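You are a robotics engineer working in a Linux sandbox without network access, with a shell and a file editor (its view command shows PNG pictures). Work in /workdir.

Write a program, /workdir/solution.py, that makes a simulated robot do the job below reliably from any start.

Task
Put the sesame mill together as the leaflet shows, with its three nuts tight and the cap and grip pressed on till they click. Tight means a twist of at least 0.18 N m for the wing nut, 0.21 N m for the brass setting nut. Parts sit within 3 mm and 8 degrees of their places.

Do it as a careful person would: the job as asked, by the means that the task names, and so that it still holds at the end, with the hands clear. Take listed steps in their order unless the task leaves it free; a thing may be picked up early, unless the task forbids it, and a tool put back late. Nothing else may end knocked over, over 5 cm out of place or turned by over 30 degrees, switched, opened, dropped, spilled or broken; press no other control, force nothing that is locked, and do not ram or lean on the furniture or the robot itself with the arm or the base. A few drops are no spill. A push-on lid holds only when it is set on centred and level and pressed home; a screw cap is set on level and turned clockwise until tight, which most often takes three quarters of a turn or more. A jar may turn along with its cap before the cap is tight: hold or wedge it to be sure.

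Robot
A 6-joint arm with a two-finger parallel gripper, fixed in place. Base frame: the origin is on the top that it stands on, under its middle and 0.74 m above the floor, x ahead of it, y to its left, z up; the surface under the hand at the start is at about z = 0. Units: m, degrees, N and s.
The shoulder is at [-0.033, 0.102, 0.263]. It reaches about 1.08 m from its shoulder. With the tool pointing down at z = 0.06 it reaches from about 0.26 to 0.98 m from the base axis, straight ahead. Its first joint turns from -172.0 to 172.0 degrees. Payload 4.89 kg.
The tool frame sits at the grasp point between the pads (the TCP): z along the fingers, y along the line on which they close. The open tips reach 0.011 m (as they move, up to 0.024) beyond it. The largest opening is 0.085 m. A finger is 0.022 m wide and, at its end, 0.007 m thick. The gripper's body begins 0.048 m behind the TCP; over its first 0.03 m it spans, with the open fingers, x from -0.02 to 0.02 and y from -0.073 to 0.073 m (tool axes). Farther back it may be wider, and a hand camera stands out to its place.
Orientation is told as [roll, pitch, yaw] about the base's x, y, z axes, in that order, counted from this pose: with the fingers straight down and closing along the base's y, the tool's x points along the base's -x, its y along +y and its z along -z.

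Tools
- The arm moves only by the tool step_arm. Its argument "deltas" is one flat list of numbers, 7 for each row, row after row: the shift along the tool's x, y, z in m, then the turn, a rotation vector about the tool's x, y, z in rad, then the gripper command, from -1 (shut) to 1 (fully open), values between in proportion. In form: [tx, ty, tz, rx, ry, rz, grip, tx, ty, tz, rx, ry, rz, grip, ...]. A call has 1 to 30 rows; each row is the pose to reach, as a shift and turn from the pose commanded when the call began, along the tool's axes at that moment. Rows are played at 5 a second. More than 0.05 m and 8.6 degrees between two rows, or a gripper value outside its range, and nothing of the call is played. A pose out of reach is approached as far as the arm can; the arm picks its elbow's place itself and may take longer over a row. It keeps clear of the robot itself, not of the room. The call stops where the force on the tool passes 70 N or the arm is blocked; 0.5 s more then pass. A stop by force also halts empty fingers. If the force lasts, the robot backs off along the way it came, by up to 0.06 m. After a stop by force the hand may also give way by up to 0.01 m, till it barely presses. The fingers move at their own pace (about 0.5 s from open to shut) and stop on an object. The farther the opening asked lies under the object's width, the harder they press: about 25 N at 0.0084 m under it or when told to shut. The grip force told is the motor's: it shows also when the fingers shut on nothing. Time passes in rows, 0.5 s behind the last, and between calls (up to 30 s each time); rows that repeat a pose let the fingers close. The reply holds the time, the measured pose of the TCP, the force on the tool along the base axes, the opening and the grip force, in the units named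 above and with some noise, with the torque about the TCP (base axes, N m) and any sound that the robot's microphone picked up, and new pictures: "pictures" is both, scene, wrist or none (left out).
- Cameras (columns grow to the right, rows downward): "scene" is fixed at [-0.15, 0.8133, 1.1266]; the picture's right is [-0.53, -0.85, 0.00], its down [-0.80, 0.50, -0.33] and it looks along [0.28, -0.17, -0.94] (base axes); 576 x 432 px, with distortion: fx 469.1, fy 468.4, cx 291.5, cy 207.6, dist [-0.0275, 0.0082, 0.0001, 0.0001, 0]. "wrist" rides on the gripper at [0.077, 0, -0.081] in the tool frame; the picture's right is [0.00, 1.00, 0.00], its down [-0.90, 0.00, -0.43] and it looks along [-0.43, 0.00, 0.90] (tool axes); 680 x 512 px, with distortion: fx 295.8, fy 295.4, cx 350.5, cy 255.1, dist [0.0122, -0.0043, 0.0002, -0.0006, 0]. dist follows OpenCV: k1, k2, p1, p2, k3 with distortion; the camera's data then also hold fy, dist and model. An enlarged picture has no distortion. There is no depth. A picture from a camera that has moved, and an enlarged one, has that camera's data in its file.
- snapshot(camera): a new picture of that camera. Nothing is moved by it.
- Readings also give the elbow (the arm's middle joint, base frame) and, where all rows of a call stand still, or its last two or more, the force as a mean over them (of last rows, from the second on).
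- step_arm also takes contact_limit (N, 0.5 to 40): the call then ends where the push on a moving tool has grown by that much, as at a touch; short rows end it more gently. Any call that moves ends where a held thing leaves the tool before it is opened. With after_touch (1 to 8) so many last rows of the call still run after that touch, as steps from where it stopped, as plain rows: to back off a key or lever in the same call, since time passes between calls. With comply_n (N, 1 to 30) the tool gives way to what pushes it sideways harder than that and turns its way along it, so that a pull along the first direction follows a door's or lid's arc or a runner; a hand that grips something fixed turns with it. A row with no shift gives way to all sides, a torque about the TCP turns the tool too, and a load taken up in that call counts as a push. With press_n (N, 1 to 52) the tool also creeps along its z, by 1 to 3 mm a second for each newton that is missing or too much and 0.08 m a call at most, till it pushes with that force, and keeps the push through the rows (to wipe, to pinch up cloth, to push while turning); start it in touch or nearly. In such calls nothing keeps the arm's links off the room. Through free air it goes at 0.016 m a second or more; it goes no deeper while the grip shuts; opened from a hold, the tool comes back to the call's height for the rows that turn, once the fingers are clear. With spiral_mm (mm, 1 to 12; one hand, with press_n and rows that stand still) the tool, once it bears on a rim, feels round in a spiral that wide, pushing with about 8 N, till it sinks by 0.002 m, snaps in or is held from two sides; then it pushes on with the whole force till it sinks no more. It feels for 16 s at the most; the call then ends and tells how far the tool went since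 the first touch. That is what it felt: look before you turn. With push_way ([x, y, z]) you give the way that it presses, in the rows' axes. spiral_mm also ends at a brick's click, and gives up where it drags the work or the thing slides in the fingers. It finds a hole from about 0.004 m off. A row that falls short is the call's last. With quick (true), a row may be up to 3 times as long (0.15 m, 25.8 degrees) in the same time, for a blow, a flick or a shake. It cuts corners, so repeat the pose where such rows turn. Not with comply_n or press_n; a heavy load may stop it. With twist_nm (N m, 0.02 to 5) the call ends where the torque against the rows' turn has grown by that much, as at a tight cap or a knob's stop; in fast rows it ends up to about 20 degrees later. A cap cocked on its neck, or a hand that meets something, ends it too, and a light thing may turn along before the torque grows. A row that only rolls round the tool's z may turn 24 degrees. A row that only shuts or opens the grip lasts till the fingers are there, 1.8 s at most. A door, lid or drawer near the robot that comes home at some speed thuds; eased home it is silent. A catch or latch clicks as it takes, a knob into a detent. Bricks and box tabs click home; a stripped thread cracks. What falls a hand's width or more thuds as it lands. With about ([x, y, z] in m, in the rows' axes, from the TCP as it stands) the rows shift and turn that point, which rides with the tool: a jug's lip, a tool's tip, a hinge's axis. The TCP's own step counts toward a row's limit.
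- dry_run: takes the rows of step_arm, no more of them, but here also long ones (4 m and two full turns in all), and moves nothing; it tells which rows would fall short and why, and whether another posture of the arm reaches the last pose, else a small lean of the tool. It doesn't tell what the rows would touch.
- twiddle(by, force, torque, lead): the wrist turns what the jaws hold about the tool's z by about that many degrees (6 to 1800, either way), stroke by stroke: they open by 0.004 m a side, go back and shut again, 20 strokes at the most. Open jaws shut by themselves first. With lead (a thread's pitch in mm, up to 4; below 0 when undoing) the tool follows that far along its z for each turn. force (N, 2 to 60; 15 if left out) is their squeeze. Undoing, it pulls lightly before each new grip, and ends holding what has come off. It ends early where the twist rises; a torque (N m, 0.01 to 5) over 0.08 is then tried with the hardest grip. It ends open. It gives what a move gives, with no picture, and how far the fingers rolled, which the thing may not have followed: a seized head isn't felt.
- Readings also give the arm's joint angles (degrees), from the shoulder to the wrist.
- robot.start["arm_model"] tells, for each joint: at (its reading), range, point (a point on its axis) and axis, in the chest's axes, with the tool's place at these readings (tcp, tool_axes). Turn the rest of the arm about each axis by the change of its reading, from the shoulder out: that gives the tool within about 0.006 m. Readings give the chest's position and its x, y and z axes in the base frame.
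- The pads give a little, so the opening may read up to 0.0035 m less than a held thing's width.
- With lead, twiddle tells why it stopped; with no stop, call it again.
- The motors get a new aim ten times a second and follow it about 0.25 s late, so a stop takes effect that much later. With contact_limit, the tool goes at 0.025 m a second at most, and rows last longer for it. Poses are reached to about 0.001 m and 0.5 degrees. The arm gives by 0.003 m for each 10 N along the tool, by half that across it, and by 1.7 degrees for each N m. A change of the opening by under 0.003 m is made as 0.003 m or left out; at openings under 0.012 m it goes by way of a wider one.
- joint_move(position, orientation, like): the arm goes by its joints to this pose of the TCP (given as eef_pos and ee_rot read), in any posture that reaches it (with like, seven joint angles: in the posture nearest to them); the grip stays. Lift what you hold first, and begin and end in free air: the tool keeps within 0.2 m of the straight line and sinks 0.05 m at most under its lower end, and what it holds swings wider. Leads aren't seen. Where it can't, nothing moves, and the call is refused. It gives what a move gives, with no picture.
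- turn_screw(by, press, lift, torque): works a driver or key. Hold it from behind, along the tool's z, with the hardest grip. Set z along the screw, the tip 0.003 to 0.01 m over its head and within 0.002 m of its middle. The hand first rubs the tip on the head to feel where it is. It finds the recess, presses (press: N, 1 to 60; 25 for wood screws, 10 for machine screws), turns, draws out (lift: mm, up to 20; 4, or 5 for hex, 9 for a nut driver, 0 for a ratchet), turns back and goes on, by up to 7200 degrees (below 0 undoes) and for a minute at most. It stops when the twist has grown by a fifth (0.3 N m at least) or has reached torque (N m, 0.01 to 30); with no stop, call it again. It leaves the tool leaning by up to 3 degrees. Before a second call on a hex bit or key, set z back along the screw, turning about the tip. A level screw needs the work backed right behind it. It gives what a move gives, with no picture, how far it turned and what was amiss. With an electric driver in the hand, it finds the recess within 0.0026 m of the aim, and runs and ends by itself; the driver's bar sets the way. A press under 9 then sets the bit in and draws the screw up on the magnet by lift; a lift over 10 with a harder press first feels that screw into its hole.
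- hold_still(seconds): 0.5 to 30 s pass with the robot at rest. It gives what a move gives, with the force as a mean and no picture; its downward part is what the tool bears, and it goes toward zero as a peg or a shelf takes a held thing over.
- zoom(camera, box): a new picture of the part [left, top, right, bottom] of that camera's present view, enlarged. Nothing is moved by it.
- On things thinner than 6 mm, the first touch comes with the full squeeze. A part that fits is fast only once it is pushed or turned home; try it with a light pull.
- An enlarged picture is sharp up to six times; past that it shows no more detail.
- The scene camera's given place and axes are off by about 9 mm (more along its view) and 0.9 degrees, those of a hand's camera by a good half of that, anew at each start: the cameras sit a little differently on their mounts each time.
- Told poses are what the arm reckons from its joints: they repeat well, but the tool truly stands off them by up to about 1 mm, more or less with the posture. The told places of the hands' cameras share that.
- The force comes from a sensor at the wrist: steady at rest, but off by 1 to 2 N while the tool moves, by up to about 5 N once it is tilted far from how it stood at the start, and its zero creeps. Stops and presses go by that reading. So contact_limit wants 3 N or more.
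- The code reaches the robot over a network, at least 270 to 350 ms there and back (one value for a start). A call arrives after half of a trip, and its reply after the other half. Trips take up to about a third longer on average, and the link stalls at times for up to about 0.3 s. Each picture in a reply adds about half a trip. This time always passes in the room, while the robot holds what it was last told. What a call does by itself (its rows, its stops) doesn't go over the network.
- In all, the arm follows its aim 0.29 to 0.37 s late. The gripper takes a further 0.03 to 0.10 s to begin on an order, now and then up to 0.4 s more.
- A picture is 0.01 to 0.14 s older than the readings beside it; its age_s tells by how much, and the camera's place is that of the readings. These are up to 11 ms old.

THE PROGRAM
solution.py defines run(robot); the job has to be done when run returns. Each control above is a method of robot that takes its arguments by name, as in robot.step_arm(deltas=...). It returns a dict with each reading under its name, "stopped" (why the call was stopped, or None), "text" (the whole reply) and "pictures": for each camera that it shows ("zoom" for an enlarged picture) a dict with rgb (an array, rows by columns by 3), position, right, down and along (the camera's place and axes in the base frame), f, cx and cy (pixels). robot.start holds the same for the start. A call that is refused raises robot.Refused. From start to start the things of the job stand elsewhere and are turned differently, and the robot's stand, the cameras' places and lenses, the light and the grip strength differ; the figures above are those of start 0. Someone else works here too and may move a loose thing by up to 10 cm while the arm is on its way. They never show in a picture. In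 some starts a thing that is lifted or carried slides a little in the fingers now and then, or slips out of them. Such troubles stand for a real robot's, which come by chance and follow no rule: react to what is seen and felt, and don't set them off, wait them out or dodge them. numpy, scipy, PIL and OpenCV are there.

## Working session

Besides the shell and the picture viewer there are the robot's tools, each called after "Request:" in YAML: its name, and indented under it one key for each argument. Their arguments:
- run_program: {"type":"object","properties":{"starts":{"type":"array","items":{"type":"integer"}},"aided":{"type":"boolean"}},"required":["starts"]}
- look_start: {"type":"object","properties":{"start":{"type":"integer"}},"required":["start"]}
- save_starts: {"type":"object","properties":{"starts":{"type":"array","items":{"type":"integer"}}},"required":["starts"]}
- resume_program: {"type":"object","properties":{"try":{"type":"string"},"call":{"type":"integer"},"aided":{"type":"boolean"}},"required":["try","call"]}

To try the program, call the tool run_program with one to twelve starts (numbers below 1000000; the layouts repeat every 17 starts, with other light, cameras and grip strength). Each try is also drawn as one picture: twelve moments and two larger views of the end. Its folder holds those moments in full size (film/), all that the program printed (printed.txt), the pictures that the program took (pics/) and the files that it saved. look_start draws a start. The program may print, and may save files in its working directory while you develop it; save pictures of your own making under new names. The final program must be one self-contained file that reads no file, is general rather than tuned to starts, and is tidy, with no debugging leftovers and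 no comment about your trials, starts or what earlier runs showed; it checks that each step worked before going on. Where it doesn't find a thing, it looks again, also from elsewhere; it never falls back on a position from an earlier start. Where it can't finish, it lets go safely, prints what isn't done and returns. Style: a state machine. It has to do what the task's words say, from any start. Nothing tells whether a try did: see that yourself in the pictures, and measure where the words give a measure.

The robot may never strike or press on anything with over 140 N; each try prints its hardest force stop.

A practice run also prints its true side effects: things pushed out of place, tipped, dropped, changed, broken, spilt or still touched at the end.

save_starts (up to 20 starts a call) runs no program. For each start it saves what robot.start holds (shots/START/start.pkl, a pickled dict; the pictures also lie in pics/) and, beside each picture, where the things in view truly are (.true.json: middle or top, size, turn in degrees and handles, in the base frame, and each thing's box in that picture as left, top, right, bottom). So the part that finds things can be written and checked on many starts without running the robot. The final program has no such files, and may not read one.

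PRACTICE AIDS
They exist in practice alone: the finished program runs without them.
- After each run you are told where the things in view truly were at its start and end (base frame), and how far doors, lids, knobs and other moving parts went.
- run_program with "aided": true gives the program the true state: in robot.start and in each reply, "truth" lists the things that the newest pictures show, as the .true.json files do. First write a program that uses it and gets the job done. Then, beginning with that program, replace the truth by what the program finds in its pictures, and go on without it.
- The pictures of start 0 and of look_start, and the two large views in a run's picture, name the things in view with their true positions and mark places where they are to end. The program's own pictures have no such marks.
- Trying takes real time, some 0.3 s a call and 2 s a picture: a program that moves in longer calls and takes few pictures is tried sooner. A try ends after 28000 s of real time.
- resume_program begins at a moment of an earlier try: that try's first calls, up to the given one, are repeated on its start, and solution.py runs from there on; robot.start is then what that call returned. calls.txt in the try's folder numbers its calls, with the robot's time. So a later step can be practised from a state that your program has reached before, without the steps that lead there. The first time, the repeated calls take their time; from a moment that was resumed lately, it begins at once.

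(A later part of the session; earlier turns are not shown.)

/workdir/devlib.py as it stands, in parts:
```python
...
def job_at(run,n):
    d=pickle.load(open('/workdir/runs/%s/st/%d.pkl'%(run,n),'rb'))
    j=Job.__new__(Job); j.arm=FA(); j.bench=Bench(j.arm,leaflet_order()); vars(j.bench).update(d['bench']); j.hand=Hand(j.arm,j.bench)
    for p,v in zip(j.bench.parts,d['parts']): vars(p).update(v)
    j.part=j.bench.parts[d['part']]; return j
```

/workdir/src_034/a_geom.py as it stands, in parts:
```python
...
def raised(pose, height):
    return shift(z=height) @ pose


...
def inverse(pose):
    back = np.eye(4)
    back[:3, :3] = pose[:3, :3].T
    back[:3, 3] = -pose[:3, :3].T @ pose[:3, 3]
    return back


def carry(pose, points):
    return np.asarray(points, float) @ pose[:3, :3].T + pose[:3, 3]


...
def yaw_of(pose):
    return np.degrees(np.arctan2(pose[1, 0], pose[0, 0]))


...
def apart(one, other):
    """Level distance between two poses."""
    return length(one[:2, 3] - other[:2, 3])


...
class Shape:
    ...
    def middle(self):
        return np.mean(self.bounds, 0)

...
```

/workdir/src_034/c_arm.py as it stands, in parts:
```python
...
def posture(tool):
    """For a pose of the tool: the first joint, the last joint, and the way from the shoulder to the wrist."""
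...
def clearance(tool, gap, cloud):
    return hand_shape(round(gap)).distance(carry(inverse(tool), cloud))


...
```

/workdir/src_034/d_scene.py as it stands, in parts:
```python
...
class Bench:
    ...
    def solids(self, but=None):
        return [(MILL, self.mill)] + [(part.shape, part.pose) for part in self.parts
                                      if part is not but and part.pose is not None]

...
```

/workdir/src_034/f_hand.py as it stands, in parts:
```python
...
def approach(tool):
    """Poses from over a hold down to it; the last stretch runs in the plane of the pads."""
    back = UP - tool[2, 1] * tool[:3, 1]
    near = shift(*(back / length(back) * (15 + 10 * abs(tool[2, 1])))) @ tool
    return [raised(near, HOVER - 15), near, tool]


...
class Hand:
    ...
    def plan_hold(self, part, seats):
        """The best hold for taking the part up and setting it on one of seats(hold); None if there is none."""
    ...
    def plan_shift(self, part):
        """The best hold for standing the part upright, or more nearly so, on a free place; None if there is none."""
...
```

```bash
cd /workdir && cat devlib.py dev_base.py; ls runs/034_start113 | head -30; grep -n "setting nut" runs/034_start113/log.txt | head -20
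```

```text
import pickle, numpy as np, cv2
from core import *
import core
np.set_printoptions(suppress=True,precision=2,linewidth=160)
def mkview(d):
    v=View.__new__(View); v.rgb=d['rgb'] if d['rgb'].ndim==3 else cv2.imdecode(d['rgb'],1); v.gap=d['gap']; v.mount=d['mount']; v.focal=d['focal']; v.centre=d['centre']; v.tool=d['tool']
    v.size=np.array(v.rgb.shape[1::-1]); v.image=cv2.GaussianBlur(np.log(v.rgb.astype(np.float32)+20),(0,0),0.8); v._fields={}
    return v
def load(p):
    d=pickle.load(open(p,'rb')); d['views']=[mkview(x) for x in d['views']]; return d
def draw(view,items,solids=(),s=1):
    im=cv2.resize(view.rgb[...,::-1],None,fx=s,fy=s,interpolation=cv2.INTER_CUBIC).copy()
    for sh,po in items:
        p,n=view.edges(sh,po,solids)
        for q in view.project(carry(po,p)):
            cv2.circle(im,(int(round((q[0]+.5)*s-.5)),int(round((q[1]+.5)*s-.5))),1,(255,0,255),-1)
    return im
KIND={'meal drawer':'drawer','short brass bush':'bush','lower grinding disc':'disc','mill runner':'runner','mill housing':'housing','white spacer':'spacer','wing nut':'wing nut','steel hopper':'hopper','mill crank':'crank','blue collar':'collar','brass setting nut':'nut','axle cap':'cap','crank grip':'grip'}
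def true_pose(t):
    k=KIND[t['name']]; c=np.array(t['centre'])*1000; p=upright(c[0],c[1],0,t['yaw'])
    if k=='drawer': p=p@turn(z=90)@shift(x=12)
    if k=='crank': p=p@shift(x=-34.3)
    return k,p
def crop(view,c,r,items=(),solids=(),size=300):
    q=view.project(c); h=r*view.scale(c); s=size/(2*h)
    A=np.array([[s,0,size/2-s*q[0]],[0,s,size/2-s*q[1]]])
    im=cv2.warpAffine(view.rgb[...,::-1].copy(),A,(size,size),flags=cv2.INTER_CUBIC)
    for sh,po in items:
        p,n=view.edges(sh,po,solids)
        for u in view.project(carry(po,p)):
            u=A@(*u,1); cv2.circle(im,(int(round(u[0])),int(round(u[1]))),1,(255,0,255),-1)
    return im
class FA:
    aim=hand_at((250,400,300),0)
    def can_go(s,*a): return True
def job_at(run,n):
    d=pickle.load(open('/workdir/runs/%s/st/%d.pkl'%(run,n),'rb'))
    j=Job.__new__(Job); j.arm=FA(); j.bench=Bench(j.arm,leaflet_order()); vars(j.bench).update(d['bench']); j.hand=Hand(j.arm,j.bench)
    for p,v in zip(j.bench.parts,d['parts']): vars(p).update(v)
    j.part=j.bench.parts[d['part']]; return j

import pickle, time, os, json
np.set_printoptions(suppress=True,precision=2,linewidth=250)
KIND={'meal drawer':'drawer','short brass bush':'bush','lower grinding disc':'disc','mill runner':'runner','mill housing':'housing','white spacer':'spacer','wing nut':'wing nut','steel hopper':'hopper','mill crank':'crank','blue collar':'collar','brass setting nut':'nut','axle cap':'cap','crank grip':'grip'}
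def true_pose(t):
    k=KIND[t['name']]; c=np.array(t['centre'])*1000; p=upright(c[0],c[1],0,t['yaw'])
    if k=='drawer': p=p@turn(z=90)@shift(x=12)
    if k=='crank': p=p@shift(x=-34.3)
    return k,p
def vdump(v): return dict(rgb=cv2.imencode('.png',v.rgb)[1],gap=v.gap,mount=v.mount,focal=v.focal,centre=v.centre,tool=v.tool)
LOG=[]; RB=[None]; LF=open('log.txt','w')
def log(*a): print(RB[0].n if RB[0] else '',*a,file=LF,flush=True)
def overlay(view,shape,poses):
    im=view.rgb[...,::-1].copy()
    for po,col in zip(poses,((0,255,255),(255,0,255))):
        p,n=view.edges(shape,po)
        for q in view.project(carry(po,p)): cv2.circle(im,(int(round(q[0])),int(round(q[1]))),1,col,-1)
    return im
def tr(kind):
    return ['%s t%s y%s z%s'%(np.round(np.multiply(t['centre'],1000)).astype(int),t['tilt'],t['yaw'],t['foot_top_z']) for t in RB[0].last if KIND.get(t['name'])==kind]
def DEBUG(tag,part,view,before,after,numbers,share):
    log(' ',tag,part.name,np.round(numbers,2),round(share,2),*(['| est',np.round(part.middle(after),1),'true',*tr(part.kind)] if RB[0].last else []))
    name='d%03d_%s_%s'%(RB[0].n,tag,part.kind.replace(' ',''))
    cv2.imwrite(name+'.jpg',overlay(view,part.shape,(before,after)))
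    pickle.dump(dict(view=vdump(view),kind=part.kind,before=before,after=after,tag=tag,truth=RB[0].last,share=share,numbers=numbers),open(name+'.pkl','wb'))
def DEBUG_FOUND(part,found): log('  found',part.name,' '.join('%.2f/%.2f'%(m.merit,m.share)+str(np.round(part.middle(m.pose)))+'t%.0f'%tilt_of(m.pose) for m in found[:3]))
def extra(text): return [l[:200] for l in text.split('\n') if l.split(':')[0] not in ('time','eef_pos','ee_rot','contact_force','torque','finger_gap','gripper_force','joint angles','elbow','chest position','chest axes','mean force') and not l.startswith('joints allow')]
def DEBUG_NOTE(*a): log(' ',*[extra(x) if isinstance(x,str) and 'eef_pos' in x else x for x in a])
def DEBUG_STATE(job,state):
    log('STATE',state.__name__,job.part.name,'t=%.0f'%job.arm.reply['time'])
    rb=job.arm.robot; job.arm.robot=None; ref=job.troubles; job.troubles=None; rep=job.arm.reply; job.arm.reply={k:v for k,v in rep.items() if k!='pictures'}
    strip=lambda o,no=():{k:v for k,v in vars(o).items() if k not in no}
    d=dict(n=rb.n,state=state.__name__,arm=strip(job.arm),bench=strip(job.bench,('arm','parts')),hand=dict(held=job.hand.held,hold=job.hand.hold and tuple(job.hand.hold)),
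           parts=[{k:getattr(p,k) for k in('pose','steps','mounted','fastened','done')} for p in job.bench.parts],part=job.bench.parts.index(job.part),job=strip(job,('arm','bench','hand','part','troubles')))
    os.makedirs('st',exist_ok=True); pickle.dump(d,open('st/%d.pkl'%rb.n,'wb')); job.arm.robot=rb; job.troubles=ref; job.arm.reply=rep
class Rb:
    def __init__(s,robot,n=0): s.r=robot; s.n=n; s.last=[]; s.f=open('replies.txt','w'); RB[0]=s; s.Refused=robot.Refused
    def __getattr__(s,name):
        a=getattr(s.r,name)
        if not callable(a): return a
        def f(**k):
            s.n+=1; r=a(**k)
            s.f.write('%d %s %s\n   %s\n'%(s.n,name,{x:(y if x!='deltas' else len(y)//7) for x,y in k.items()},r['text'].replace('\n',' | ')[:1100])); s.f.flush()
            if r.get('pictures'): s.last=r.get('truth') or []
            for l in extra(r['text']):
                if name!='dry_run' and name!='zoom' and name!='snapshot' and not l.startswith(('stopped in row',)) or ('stopped' in l and 'as much as was asked' not in l and 'torque grew' not in l): log('    >',name,l)
            return r
        return f
_locate=Bench.locate
def keep(self,tag,views,**k): pickle.dump(dict(views=[vdump(v) for v in views],mill=self.mill,tint=self.table_tint,leaflet=self.leaflet,poses=[p.pose for p in self.parts],truth=RB[0].last,**k),open('%s%03d.pkl'%(tag,RB[0].n),'wb'))
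def locate(self,views): keep(self,'plan',views); _locate(self,views)
Bench.locate=locate
_near=Bench.matches_near
def near(self,part,views,middle,*a): keep(self,'near',views,name=part.name,middle=middle,args=a); return _near(self,part,views,middle,*a)
Bench.matches_near=near
_print=print
def restore(robot,run,n):
    d=pickle.load(open('/workdir/runs/%s/st/%d.pkl'%(run,n),'rb')); rb=Rb(robot,n)
    job=Job.__new__(Job); job.troubles=(Setback,robot.Refused,ValueError); job.arm=Arm.__new__(Arm); vars(job.arm).update(d['arm']); job.arm.robot=rb
    job.bench=Bench(job.arm,leaflet_order()); vars(job.bench).update(d['bench']); job.hand=Hand(job.arm,job.bench)
    job.hand.held=d['hand']['held']; job.hand.hold=d['hand']['hold'] and Hold(*d['hand']['hold'])
    for p,v in zip(job.bench.parts,d['parts']): vars(p).update(v)
    job.part=job.bench.parts[d['part']]; vars(job).update(d['job'])
    return job,getattr(job,d['state'])
def run(robot):
    Job(Rb(robot)).run()
calls.txt
d040_confirm_drawer.jpg
d040_confirm_drawer.pkl
d045_inspect_drawer.jpg
d045_inspect_drawer.pkl
d059_seated_drawer.jpg
d059_seated_drawer.pkl
d063_confirm_bush.jpg
d063_confirm_bush.pkl
d068_inspect_bush.jpg
d068_inspect_bush.pkl
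d075_seated_bush.jpg
d075_seated_bush.pkl
d078_confirm_disc.jpg
d078_confirm_disc.pkl
d083_inspect_disc.jpg
d083_inspect_disc.pkl
d092_seated_disc.jpg
d092_seated_disc.pkl
d095_confirm_runner.jpg
d095_confirm_runner.pkl
d100_inspect_runner.jpg
d100_inspect_runner.pkl
d107_seated_runner.jpg
d107_seated_runner.pkl
d110_confirm_housing.jpg
d110_confirm_housing.pkl
d115_inspect_housing.jpg
d115_inspect_housing.pkl
d122_seated_housing.jpg
10:36   found brass setting nut 0.70/0.90[175. 525.   7.]t0
124:421 STATE take brass setting nut t=1142
125:424   confirm brass setting nut [ 0.11 -0.19  0.  ] 0.66 | est [175.1 524.4   7. ] true [175 524   7] t0 y-107.0 z[0.0, 0.014]
126:425 STATE recover brass setting nut t=1156
127:429 STATE find brass setting nut t=1162
128:433   found brass setting nut 0.81/0.91[175. 524.   7.]t0 0.40/0.91[231. 691.   7.]t180 0.30/0.53[176. 525.   7.]t180
129:439   found brass setting nut 0.40/0.79[175. 524.   7.]t0 0.06/0.34[176. 525.   7.]t180 0.02/0.26[163. 520.  16.]t90
130:439   examine brass setting nut [0.4 0.4] 0.79 | est [175.2 524.3   7. ] true [175 524   7] t0 y-107.0 z[0.0, 0.014]
131:439 STATE take brass setting nut t=1191
132:443   confirm brass setting nut [ 0.27 -0.27  0.  ] 0.67 | est [175.5 524.    7. ] true [175 524   7] t0 y-107.0 z[0.0, 0.014]
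133:444 STATE recover brass setting nut t=1208
134:448 STATE find brass setting nut t=1215
135:452   found brass setting nut 0.81/0.92[175. 524.   7.]t0 0.40/0.91[231. 691.   7.]t180 0.32/0.57[176. 525.   7.]t180
136:458   found brass setting nut 0.39/0.77[175. 524.   7.]t0 0.06/0.35[176. 525.   7.]t180 0.02/0.26[163. 520.  16.]t90
137:458   examine brass setting nut [0.39 0.39] 0.77 | est [175.1 524.3   7. ] true [175 524   7] t0 y-107.0 z[0.0, 0.014]
138:458 STATE take brass setting nut t=1243
139:462   confirm brass setting nut [ 0.18 -0.21  0.  ] 0.66 | est [175.3 524.1   7. ] true [175 524   7] t0 y-107.0 z[0.0, 0.014]
140:463 STATE recover brass setting nut t=1260
141:467 STATE find brass setting nut t=1267
142:471   found brass setting nut 0.81/0.92[175. 524.   7.]t0 0.40/0.91[231. 691.   7.]t180 0.29/0.52[176. 525.   7.]t180
```

```bash
cd /workdir && grep -n -A1 -E "^(42[2-6]|444|463) " runs/034_start113/replies.txt | cut -c1-900; ls runs/034_start113/film; cat > t30.py <<'E'
from devlib import *
j=job_at('034_start113',421); p=j.part; b=j.bench
print('mill',b.mill[:3,3],yaw_of(b.mill),'leaflet',b.leaflet[:3,3],yaw_of(b.leaflet))
h=j.hand.plan_hold(p,j.drop_offs); t=p.pose@h.tool
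print('nut in mill',carry(inverse(b.mill),p.middle()))
print('tool in mill\n',inverse(b.mill)@t, h.opening, posture(t))
for dz in (0,20,45,55,60,70):
    tt=raised(t,dz)
    print(dz,[(n,round(clearance(tt,h.opening,carry(po,sh.cloud)),1)) for n,(sh,po) in zip(['mill']+[q.name for q in b.parts if q is not p and q.pose is not None],b.solids(but=p)) if clearance(tt,h.opening,carry(po,sh.cloud))<30])
print(approach(t))
E
OMP_NUM_THREADS=1 python3 t30.py
```

```text
843:422 dry_run {'deltas': 7}
844-   every row is in reach
845:423 step_arm {'deltas': 18}
846-   time: 1152.9 | eef_pos: [0.1727, 0.5172, 0.0823] | ee_rot: [-0.1, -25.9, 75.1] | contact_force: [1.1, 1.1, 1.3] | mean force: [0.91, 1.45, 1.29] | torque: [-0.23, 0.18, 0.01] | finger_gap: 0.0429 | gripper_force: 0.0 | joint angles: [59.9, 28.9, 0.0, 135.4, 189.4, 83.5, -13.8] | elbow: [0.1571, 0.1809, 0.635] | joints allow a turn about the tool's z of: [180.0, -160.0] | chest position: [-0.0, -0.0, 0.263] | chest axes: [[1.0, 0.0, 0.0], [0.0, 1.0, 0.0], [0.0, 0.0, 1.0]]
847:424 zoom {'camera': 'wrist', 'box': [266, 167, 432, 292]}
848-   4.10 times; it has an f, cx and cy of its own
849:425 step_arm {'deltas': 11, 'contact_limit': 7}
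850-   time: 1155.5 | eef_pos: [0.1735, 0.516, 0.071] | ee_rot: [-0.1, -25.9, 75.1] | contact_force: [0.0, 0.4, 2.1] | torque: [-0.27, 0.13, -0.01] | finger_gap: 0.0429 | gripper_force: 0.1 | joint angles: [59.8, 31.0, 0.0, 135.5, 191.6, 83.5, -13.8] | elbow: [0.1641, 0.1929, 0.627] | joints allow a turn about the tool's z of: [180.0, -160.0] | chest position: [-0.0, -0.0, 0.263] | chest axes: [[1.0, 0.0, 0.0], [0.0, 1.0, 0.0], [0.0, 0.0, 1.0]] | stopped in row 5: the force on the tool changed by as much as was asked; the commanded pose now lies on the row's line, as far along as the tool got
851:426 hold_still {'seconds': 0.5}
852-   time: 1156.8 | eef_pos: [0.1736, 0.5161, 0.0711] | ee_rot: [-0.1, -25.8, 75.1] | contact_force: [0.4, 0.3, 1.9] | mean force: [0.15, 0.68, 1.81] | torque: [-0.22, 0.14, -0.01] | finger_gap: 0.0429 | gripper_force: 0.0 | joint angles: [59.8, 30.9, 0.0, 135.5, 191.5, 83.5, -13.9] | elbow: [0.1641, 0.1922, 0.628] | chest position: [-0.0, -0.0, 0.263] | chest axes: [[1.0, 0.0, 0.0], [0.0, 1.0, 0.0], [0.0, 0.0, 1.0]]
--
887:444 step_arm {'deltas': 11, 'contact_limit': 7}
888-   time: 1207.8 | eef_pos: [0.1731, 0.5155, 0.0707] | ee_rot: [-0.1, -26.1, 75.0] | contact_force: [-0.2, 0.5, 1.9] | torque: [-0.29, 0.11, -0.03] | finger_gap: 0.0432 | gripper_force: 0.0 | joint angles: [59.8, 31.1, 0.0, 135.7, 192.2, 83.5, -13.7] | elbow: [0.1639, 0.1942, 0.6268] | joints allow a turn about the tool's z of: [180.0, -160.0] | chest position: [-0.0, -0.0, 0.263] | chest axes: [[1.0, 0.0, 0.0], [0.0, 1.0, 0.0], [0.0, 0.0, 1.0]] | stopped in row 5: the force on the tool changed by as much as was asked; the commanded pose now lies on the row's line, as far along as the tool got
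--
925:463 step_arm {'deltas': 11, 'contact_limit': 7}
926-   time: 1260.2 | eef_pos: [0.173, 0.5153, 0.0706] | ee_rot: [0.0, -26.1, 74.9] | contact_force: [0.4, 1.0, 1.0] | torque: [-0.21, 0.09, -0.02] | finger_gap: 0.0429 | gripper_force: 0.0 | joint angles: [59.8, 31.1, 0.0, 135.7, 192.2, 83.4, -13.7] | elbow: [0.1651, 0.1931, 0.6272] | joints allow a turn about the tool's z of: [180.0, -160.0] | chest position: [-0.0, -0.0, 0.263] | chest axes: [[1.0, 0.0, 0.0], [0.0, 1.0, 0.0], [0.0, 0.0, 1.0]] | stopped in row 5: the force on the tool changed by as much as was asked; the commanded pose now lies on the row's line, as far along as the tool got
00_0s.png
01_56s.png
02_120s.png
03_192s.png
04_315s.png
05_489s.png
06_685s.png
07_896s.png
08_1107s.png
09_1372s.png
10_1690s.png
11_2004s.png
mill [250.91 600.67  -0.  ] 0.012317259770626901 leaflet [434.89 720.71  -0.01] -3.9876827419744467
nut in mill [-75.9 -76.1   7. ]
tool in mill
 [[ -0.23  -0.97   0.11 -78.  ]
 [ -0.87   0.26   0.42 -83.93]
 [ -0.44  -0.    -0.9   27.53]
 [  0.     0.     0.     1.  ]] 43 (np.float64(59.91045056730879), np.float64(-13.632809274882742), array([155.83, 268.94, -60.56]))
0 [('mill', np.float64(2.4)), ('housing', np.float64(18.7)), ('first spacer', np.float64(29.2)), ('first wing nut', np.float64(27.4)), ('crank grip', np.float64(23.4))]
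20 [('mill', np.float64(0.8)), ('housing', np.float64(18.3)), ('first spacer', np.float64(25.9)), ('first wing nut', np.float64(21.1))]
45 [('mill', np.float64(1.7)), ('housing', np.float64(29.2)), ('first wing nut', np.float64(16.7)), ('crank', np.float64(23.9))]
55 [('mill', np.float64(10.2)), ('first wing nut', np.float64(19.4)), ('crank', np.float64(22.6))]
60 [('mill', np.float64(14.5)), ('first wing nut', np.float64(22.3)), ('crank', np.float64(20.8))]
70 [('mill', np.float64(23.3)), ('first wing nut', np.float64(26.9)), ('crank', np.float64(18.9))]
[array([[ -0.23,  -0.97,   0.11, 172.94],
       [ -0.87,   0.26,   0.42, 516.73],
       [ -0.44,   0.  ,  -0.9 ,  82.53],
       [  0.  ,   0.  ,   0.  ,   1.  ]]), array([[ -0.23,  -0.97,   0.11, 172.94],
       [ -0.87,   0.26,   0.42, 516.73],
       [ -0.44,   0.  ,  -0.9 ,  42.53],
       [  0.  ,   0.  ,   0.  ,   1.  ]]), array([[ -0.23,  -0.97,   0.11, 172.94],
       [ -0.87,   0.26,   0.42, 516.73],
       [ -0.44,   0.  ,  -0.9 ,  27.53],
       [  0.  ,   0.  ,   0.  ,   1.  ]])]
```

```bash
cd /workdir && grep -n -E "STATE|examine|found" runs/034_start119/log.txt | sed -n 40,75p | cut -c1-220; cat > t31.py <<'E'
from devlib import *
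import time
j=job_at('034_start119',180); p=j.part; b=j.bench
print(p.name,np.round(inverse(b.mill)@p.pose,2))
for q in b.parts:
    if q.pose is not None and not q.mounted:
        d=cdist(carry(q.pose,q.shape.cloud),carry(p.pose,p.shape.cloud)).min()
        if d<120: 
            t=time.time(); h=j.hand.plan_shift(q); print(q.name,np.round(carry(inverse(b.mill),q.middle())),round(d,1),h and (h.width,h.cost),round(time.time()-t,1))
for q in b.parts:
    if q is not p and q.pose is not None and not q.mounted and apart(q.pose,p.pose)<150:
        po=q.pose; q.pose=None; t=time.time(); h=j.hand.plan_shift(p); print('without',q.name,h and (h.width,h.cost),round(time.time()-t,1)); q.pose=po
E
OMP_NUM_THREADS=1 python3 t31.py
```

```text
55:126 STATE take first spacer t=313
57:133 STATE put first spacer t=329
59:140 STATE check first spacer t=345
61:142 STATE choose first spacer t=350
62:142 STATE take second spacer t=350
64:148 STATE put second spacer t=365
66:155 STATE check second spacer t=381
68:157 STATE choose second spacer t=384
69:157 STATE take first wing nut t=384
71:163 STATE put first wing nut t=400
74:164 STATE recover first wing nut t=404
75:168 STATE find first wing nut t=410
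77:174   found first wing nut 0.42/0.83[142. 499.   7.]t90 0.32/0.69[142. 499.   7.]t90 0.23/0.66[142. 498.   7.]t120
78:180   found first wing nut 0.31/0.78[142. 499.   7.]t90 0.11/0.54[142. 499.   7.]t90 0.06/0.43[142. 500.   7.]t120
79:180   examine first wing nut [0.31 0.31] 0.78 | est [142.4 499.1   6.9] true [142 499   7] t90 y-18.0 z[-0.005, 0.018] [297 280  10] t0 y-89.0 z[0.0, 0.019]
80:180 STATE take first wing nut t=458
81:180 STATE set_aside first wing nut t=458
82:180 STATE recover first wing nut t=458
83:184 STATE find first wing nut t=470
84:188   found first wing nut 0.61/0.92[275. 649.  64.]t0 0.52/0.97[272. 630.  64.]t0 0.43/0.77[142. 499.   7.]t90
85:194   found first wing nut 0.02/0.27[268. 642.  64.]t0 0.02/0.21[271. 646.  61.]t120 0.01/0.17[270. 651.  61.]t90
86:194   examine first wing nut [0.02 0.02] 0.27 | est [268.1 642.3  63.5] true [142 499   7] t90 y-18.0 z[-0.005, 0.018] [297 280  10] t0 y-89.0 z[0.0, 0.019]
87:201   found first wing nut 0.34/0.83[142. 499.   7.]t90 0.11/0.55[142. 499.   7.]t90 0.07/0.46[142. 500.   7.]t120
88:201   examine first wing nut [0.34 0.34] 0.83 | est [142.3 499.    6.9] true [142 499   7] t90 y-18.0 z[-0.005, 0.018] [297 280  10] t0 y-89.0 z[0.0, 0.019]
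89:201 STATE take first wing nut t=530
90:201 STATE set_aside first wing nut t=530
91:201 STATE recover first wing nut t=530
92:205 STATE find first wing nut t=541
93:209   found first wing nut 0.63/0.92[275. 649.  64.]t0 0.44/0.80[142. 499.   7.]t90 0.37/0.67[276. 634.  61.]t90
94:215   found first wing nut 0.02/0.22[274. 641.  61.]t120 0.02/0.20[270. 647.  61.]t90 0.01/0.16[270. 650.  61.]t90
95:215   examine first wing nut [0.02 0.04] 0.27 | est [269.5 645.8  56.3] true [142 499   7] t90 y-18.0 z[-0.005, 0.018] [297 280  10] t0 y-89.0 z[0.0, 0.019]
96:222   found first wing nut 0.34/0.83[142. 499.   7.]t90 0.11/0.53[142. 499.   7.]t90 0.07/0.42[142. 500.   7.]t120
97:222   examine first wing nut [0.34 0.34] 0.83 | est [142.3 499.2   6.9] true [142 499   7] t90 y-18.0 z[-0.005, 0.018] [297 280  10] t0 y-89.0 z[0.0, 0.019]
98:222 STATE take first wing nut t=602
99:222 STATE set_aside first wing nut t=602
100:222 STATE recover first wing nut t=602
first wing nut [[   0.9    -0.29   -0.31 -105.  ]
 [  -0.29    0.1    -0.95  -91.81]
 [   0.31    0.95    0.      6.86]
 [   0.      0.      0.      1.  ]]
first wing nut [-108. -101.    7.] 0.0 None 1.8
blue collar [-148. -217.    4.] 102.5 (22, 0.0) 0.2
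brass setting nut [-113. -124.    7.] 1.9 (32, 0.0) 0.7
crank grip [-239. -151.   18.] 110.0 (27, 0.0) 1.5
without blue collar None 1.8
without brass setting nut (np.float64(18.499999974134166), 1.5) 0.1
without crank grip None 1.7
```

```bash
cd /workdir && cat rep.py; ls runs/034_start116 | grep -v -E "^d[0-9]|^near|^plan"; for s in 102 103 105 111 112 114 115 116 117 118; do echo "== $s"; grep -E "seated (runner|crank|crank grip) |  crank crank" runs/034_start$s/log.txt | cut -c1-170; done
```

```text
"""compact report of runs: python3 rep.py runs/024_*"""
import sys,re,os,glob
for r in sys.argv[1:]:
    L=open(r+'/log.txt').read().split('\n'); st=sorted(glob.glob(r+'/st/*.pkl'),key=os.path.getmtime)
    print('==',r,'real %.0f min'%((os.path.getmtime(st[-1])-os.path.getmtime(st[0]))/60))
    rows={}
    for l in L:
        m=re.match(r'(\d+)\s+(confirm|inspect|seated|crank) (.*?) \[(.*?)\] ([\d.]+)',l)
        if m:
            n=[float(x) for x in m[4].split()]; sh=float(m[5]); tag=m[2]
            odd=sh<.58 or (tag=='confirm' and max(abs(n[0]),abs(n[1]))>1.6) or (tag=='inspect' and (abs(n[0])>.85 or abs(n[1])>.7 or abs(n[3])>2)) or (tag=='seated' and abs(n[2])>1.8 and not('nut' in m[3] and 5<n[2]<9.2)) or tag=='crank'
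            if odd: print(' ',l[:190])
        elif re.match(r'\d+\s+found',l):
            m=re.search(r' ([\d.]+)/([\d.]+)\[',l)
            if not m or float(m[2])<.64: print(' ',l[:120])
        elif 'tighten' in l and 'STATE' not in l:
            v=[float(x) for x in l[l.index('[')+1:l.index(']')].split()]; print(' ',l[:l.index('[')],len(v),'steps, first peak %.2f, last %.2f'%(max(v[:8]),v[-1]),l[l.index(']')+1:])
        elif 'STATE' in l:
            if re.search('recover|give_up|STATE find ',l): print(' ',l)
        elif l.strip() and not re.search('heard: snap$|the tool went since|sank and bears',l) or 'spiral' in l: print(' ',l[:200])
calls.txt
film
film.png
log.txt
pics
printed.txt
replies.txt
solution.py
st
== 102
108   seated runner [-0.23  0.11  0.44 -0.3 ] 0.68 | est [250.3 601.2 100.9] true [250 600 100] t0 y-149.0 z[0.067, 0.134]
397   seated crank [-0.08  0.15  0.9  -0.88] 0.61 | est [250.5 566.6 133.7] true [250 565 132] t4 y-89.0 z[0.117, 0.148]
517   crank crank [ 0.7  -0.19  0.   -1.11] 0.74 | est [250.7 566.6 134. ] true [250 566 134] t0 y-91.0 z[0.122, 0.146]
532   seated crank grip [-0.07  0.13  1.1  -0.  ] 0.6 | est [249.3 529.2 152.6] true [249 529 153] t0 y-124.0 z[0.135, 0.171]
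543   seated crank grip [-0.1   0.13 -0.49 -0.  ] 0.63 | est [249.2 529.2 151. ] true [249 528 152] t0 y-124.0 z[0.134, 0.17]
== 103
139   seated runner [-0.06 -0.19 -0.15  0.08] 0.68 | est [251.1 600.2 100.4] true [250 600 100] t0 y-149.0 z[0.067, 0.134]
457   seated crank [-0.05  0.2   0.57  0.45] 0.6 | est [252.  566.  133.4] true [251 565 132] t4 y-89.0 z[0.117, 0.148]
580   crank crank [ 0.4  -0.67  0.   -1.56] 0.63 | est [250.6 565.5 134. ] true [250 566 134] t0 y-91.0 z[0.122, 0.146]
596   seated crank grip [-0.09  0.04  0.95 -0.  ] 0.61 | est [249.  528.5 152.5] true [249 528 153] t0 y-110.0 z[0.135, 0.171]
604   seated crank grip [-0.12 -0.02 -0.12 -0.  ] 0.63 | est [249.  528.4 151.4] true [249 528 152] t0 y-110.0 z[0.134, 0.17]
== 105
127   seated runner [-0.14 -0.29  0.17 -0.57] 0.6 | est [250.  599.7 100.7] true [250 600 100] t0 y-89.0 z[0.067, 0.134]
406   seated crank [-0.06  0.    0.7  -0.52] 0.61 | est [250.1 565.4 133.5] true [250 565 132] t4 y-90.0 z[0.117, 0.148]
521   crank crank [ 0.82  0.07  0.   -1.19] 0.76 | est [250.3 565.9 134. ] true [250 566 134] t0 y-91.0 z[0.122, 0.146]
536   seated crank grip [-0.11  0.11 -0.23  0.  ] 0.55 | est [248.6 528.2 151.3] true [249 528 152] t0 y-111.0 z[0.134, 0.17]
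552   seated crank grip [-0.1  -0.18 -0.31 -0.  ] 0.57 | est [248.6 527.9 151.2] true [250 528 152] t0 y-111.0 z[0.134, 0.17]
== 111
123   seated runner [-0.24  0.16  0.45 -0.24] 0.66 | est [249.8 600.1 100.9] true [250 600 100] t0 y-149.0 z[0.067, 0.134]
420   seated crank [-0.03  0.18  0.96  0.27] 0.6 | est [250.7 565.4 133.7] true [251 565 132] t4 y-89.0 z[0.116, 0.148]
534   crank crank [ 1.35 -0.19  0.   -0.03] 0.77 | est [251.4 565.5 134. ] true [251 566 134] t0 y-90.0 z[0.122, 0.146]
549   seated crank grip [-0.09  0.2   1.06  0.  ] 0.61 | est [250.  528.1 152.5] true [250 528 153] t0 y-123.0 z[0.135, 0.171]
558   seated crank grip [-0.08  0.2  -0.1  -0.  ] 0.7 | est [250.  528.1 151.4] true [251 528 152] t0 y-122.0 z[0.134, 0.17]
== 112
185   seated runner [-0.17 -0.02 -0.01  0.04] 0.83 | est [249.9 599.5 100.5] true [250 600 100] t0 y-89.0 z[0.067, 0.134]
493   seated crank [-0.06  0.26  0.02  0.39] 0.56 | est [250.8 565.2 132.8] true [250 565 132] t4 y-89.0 z[0.117, 0.148]
606   crank crank [ 0.85  0.53  0.   -0.73] 0.76 | est [250.4 565.8 134. ] true [250 566 134] t0 y-91.0 z[0.122, 0.146]
621   seated crank grip [-0.08  0.51 -0.02  0.  ] 0.63 | est [248.9 528.  151.5] true [249 529 153] t0 y-85.0 z[0.135, 0.171]
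632   seated crank grip [-0.09  0.32 -0.94  0.  ] 0.66 | est [248.9 527.9 150.6] true [250 528 152] t0 y-85.0 z[0.134, 0.17]
== 114
134   seated runner [-0.26 -0.19 -0.59 -0.29] 0.7 | est [250.3 599.5  99.9] true [250 600 100] t0 y-89.0 z[0.067, 0.134]
455   seated crank [-0.05 -0.    0.76  0.05] 0.53 | est [251.  564.7 132.3] true [250 565 132] t4 y-89.0 z[0.117, 0.148]
582   crank crank [ 1.23 -0.29  0.   -1.73] 0.64 | est [250.7 565.2 134. ] true [249 565 134] t0 y-92.0 z[0.122, 0.146]
597   seated crank grip [-0.1   0.26  0.44  0.  ] 0.65 | est [248.3 528.  151.9] true [248 528 153] t0 y-75.0 z[0.135, 0.171]
605   seated crank grip [-0.11  0.19 -0.45  0.  ] 0.62 | est [248.3 528.  151. ] true [248 528 152] t0 y-75.0 z[0.134, 0.17]
== 115
107   seated runner [-0.22 -0.7   0.24 -0.62] 0.55 | est [249.8 599.1 100.7] true [250 600 100] t0 y-89.0 z[0.067, 0.134]
385   seated crank [-0.17 -0.18  1.01  0.25] 0.55 | est [250.2 564.6 132.6] true [250 565 132] t4 y-89.0 z[0.117, 0.148]
508   crank crank [ 1.13 -0.4   0.   -2.27] 0.67 | est [249.7 565.2 134. ] true [249 566 134] t0 y-92.0 z[0.122, 0.146]
524   seated crank grip [-0.11  0.03  1.34  0.  ] 0.59 | est [246.9 527.9 152.8] true [247 528 153] t0 y-68.0 z[0.135, 0.171]
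535   seated crank grip [-0.09 -0.08  0.2  -0.  ] 0.68 | est [246.9 527.8 151.7] true [248 528 152] t0 y-68.0 z[0.134, 0.17]
== 116
130   seated runner [-0.26 -0.4   0.44 -1.18] 0.7 | est [250.2 599.  100.9] true [250 600 100] t0 y-90.0 z[0.067, 0.134]
411   seated crank [-0.08 -0.33  0.71  0.01] 0.57 | est [250.3 564.  132.3] true [250 565 132] t4 y-90.0 z[0.117, 0.148]
542   crank crank [ 0.61 -0.35  0.   -3.87] 0.71 | est [248.8 564.8 134. ] true [248 565 134] t0 y-94.0 z[0.122, 0.146]
557   seated crank grip [-0.13 -0.16  0.83 -0.  ] 0.6 | est [245.4 527.4 152.3] true [246 528 153] t0 y-141.0 z[0.135, 0.171]
567   seated crank grip [-0.09 -0.31 -0.26 -0.  ] 0.6 | est [245.5 527.2 151.2] true [246 528 152] t0 y-141.0 z[0.134, 0.17]
== 117
193   seated runner [-0.2   0.1  -0.08 -0.03] 0.61 | est [250.8 600.7 100.4] true [250 600 100] t0 y-89.0 z[0.067, 0.134]
523   seated crank [-0.   -0.22  0.56  1.57] 0.55 | est [252.5 565.4 132.1] true [250 565 132] t4 y-90.0 z[0.116, 0.148]
648   crank crank [ 0.72 -0.58  0.   -2.86] 0.69 | est [250.  565.8 134. ] true [249 565 134] t0 y-93.0 z[0.122, 0.146]
663   seated crank grip [-0.09 -0.26  0.89 -0.  ] 0.57 | est [247.3 528.4 152.4] true [247 528 153] t0 y-76.0 z[0.135, 0.171]
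673   seated crank grip [-0.1  -0.15 -0.22 -0.  ] 0.58 | est [247.3 528.5 151.3] true [247 528 152] t0 y-76.0 z[0.134, 0.17]
== 118
109   seated runner [-0.22  0.03  0.11  0.13] 0.6 | est [249.9 600.2 100.6] true [250 600 100] t0 y-149.0 z[0.067, 0.134]
394   seated crank [-0.06 -0.12  0.63  1.03] 0.54 | est [251.4 565.1 132.2] true [252 565 132] t5 y-87.0 z[0.116, 0.148]
513   crank crank [0.82 0.01 0.   1.38] 0.65 | est [251.8 565.9 134. ] true [251 566 134] t0 y-88.0 z[0.122, 0.146]
528   seated crank grip [-0.03  0.05  1.18 -0.  ] 0.5 | est [251.8 528.2 152.7] true [252 528 153] t0 y-98.0 z[0.135, 0.171]
538   seated crank grip [-0.11  0.06 -0.4   0.  ] 0.63 | est [251.8 528.3 151.1] true [252 528 152] t0 y-98.0 z[0.134, 0.17]
```

```bash
cd /workdir && ls start0 start0/pics; cat start0/pics/000_scene.json | head -c 1500; ls shots | head; ls shots/0 shots/0/pics; head -c 3500 shots/0/pics/*scene.true.json
```

```text
start0:
pics

start0/pics:
000_scene.json
000_scene.png
000_wrist.json
000_wrist.png
{"position": [-0.15, 0.8133, 1.1266], "right": [-0.5307, -0.8475, 0.0], "down": [-0.8005, 0.5013, -0.3284], "along": [0.2783, -0.1743, -0.9445], "f": 469.1, "cx": 291.5, "cy": 207.6, "fy": 468.4, "dist": [-0.0275, 0.0082, 0.0001, 0.0001, 0], "model": "radial", "age_s": 0.073}0
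1
10
11
12
13
14
15
16
17
shots/0:
pics
start.pkl

shots/0/pics:
000_scene.json
000_scene.png
000_scene.true.json
000_wrist.json
000_wrist.png
000_wrist.true.json
{"time_s": 0.0, "things": [{"name": "meal drawer", "centre": [0.305, 0.436, 0.017], "size": [0.052, 0.12, 0.034], "yaw": -73.0, "tilt": 0, "foot_top_z": [0.0, 0.034], "box": [292, 119, 333, 157]}, {"name": "short brass bush", "centre": [0.075, 0.712, 0.007], "size": [0.016, 0.016, 0.013], "yaw": -86.0, "tilt": 0, "foot_top_z": [0.0, 0.013], "box": [267, 263, 274, 271]}, {"name": "lower grinding disc", "centre": [0.083, 0.899, 0.006], "size": [0.056, 0.05, 0.012], "yaw": -66.0, "tilt": 0, "foot_top_z": [0.0, 0.012], "box": [190, 293, 214, 318]}, {"name": "mill runner", "centre": [0.085, 0.807, 0.033], "size": [0.056, 0.056, 0.067], "yaw": -94.0, "tilt": 0, "foot_top_z": [0.0, 0.067], "box": [223, 272, 247, 296]}, {"name": "mill housing", "centre": [0.401, 0.924, 0.022], "size": [0.15, 0.07, 0.044], "yaw": -124.0, "tilt": 0, "foot_top_z": [0.0, 0.044], "box": [105, 188, 164, 218]}, {"name": "white spacer", "centre": [0.167, 0.294, 0.006], "size": [0.016, 0.016, 0.012], "yaw": -98.0, "tilt": 0, "foot_top_z": [0.0, 0.012], "box": [382, 153, 389, 161]}, {"name": "white spacer", "centre": [0.258, 0.212, 0.006], "size": [0.016, 0.016, 0.012], "yaw": -68.0, "tilt": 0, "foot_top_z": [0.0, 0.012], "box": [387, 114, 394, 121]}, {"name": "steel hopper", "centre": [0.23, 0.732, 0.016], "size": [0.09, 0.09, 0.032], "yaw": -82.0, "tilt": 0, "foot_top_z": [0.0, 0.032], "box": [213, 200, 249, 235]}, {"name": "mill crank", "centre": [0.362, 0.322, 0.012], "size": [0.097, 0.028, 0.024], "yaw": -82.0, "tilt": 0, "foot_top_z": [0.0, 0.024], "box": [323, 96, 350, 120]}, {"name": "blue collar", "centre": [0.102, 0.384, 0.004], "size":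 [0.022, 0.022, 0.008], "yaw": -114.0, "tilt": 0, "foot_top_z": [0.0, 0.008], "box": [369, 188, 377, 198]}, {"name": "wing nut", "centre": [0.089, 0.445, 0.01], "size": [0.034, 0.014, 0.019], "yaw": -86.0, "tilt": 0, "foot_top_z": [0.0, 0.019], "box": [352, 203, 363, 212]}, {"name": "wing nut", "centre": [0.297, 0.28, 0.01], "size": [0.034, 0.014, 0.019], "yaw": -89.0, "tilt": 0, "foot_top_z": [0.0, 0.019], "box": [357, 114, 368, 122]}, {"name": "crank grip", "centre": [0.011, 0.449, 0.018], "size": [0.027, 0.027, 0.036], "yaw": -109.0, "tilt": 0, "foot_top_z": [0.0, 0.036], "box": [368, 226, 380, 239]}, {"name": "brass setting nut", "centre": [0.137, 0.476, 0.007], "size": [0.032, 0.032, 0.014], "yaw": -53.0, "tilt": 0, "foot_top_z": [0.0, 0.014], "box": [330, 192, 343, 206]}, {"name": "axle cap", "centre": [0.214, 0.323, 0.008], "size": [0.016, 0.016, 0.016], "yaw": -98.0, "tilt": 0, "foot_top_z": [0.0, 0.016], "box": [364, 145, 371, 152]}, {"name": "thumb nut", "centre": [0.223, 0.126, 0.009], "size": [0.032, 0.032, 0.017], "yaw": 180.0, "tilt": 0, "foot_top_z": [0.0, 0.017], "box": [417, 106, 429, 118]}]}
```

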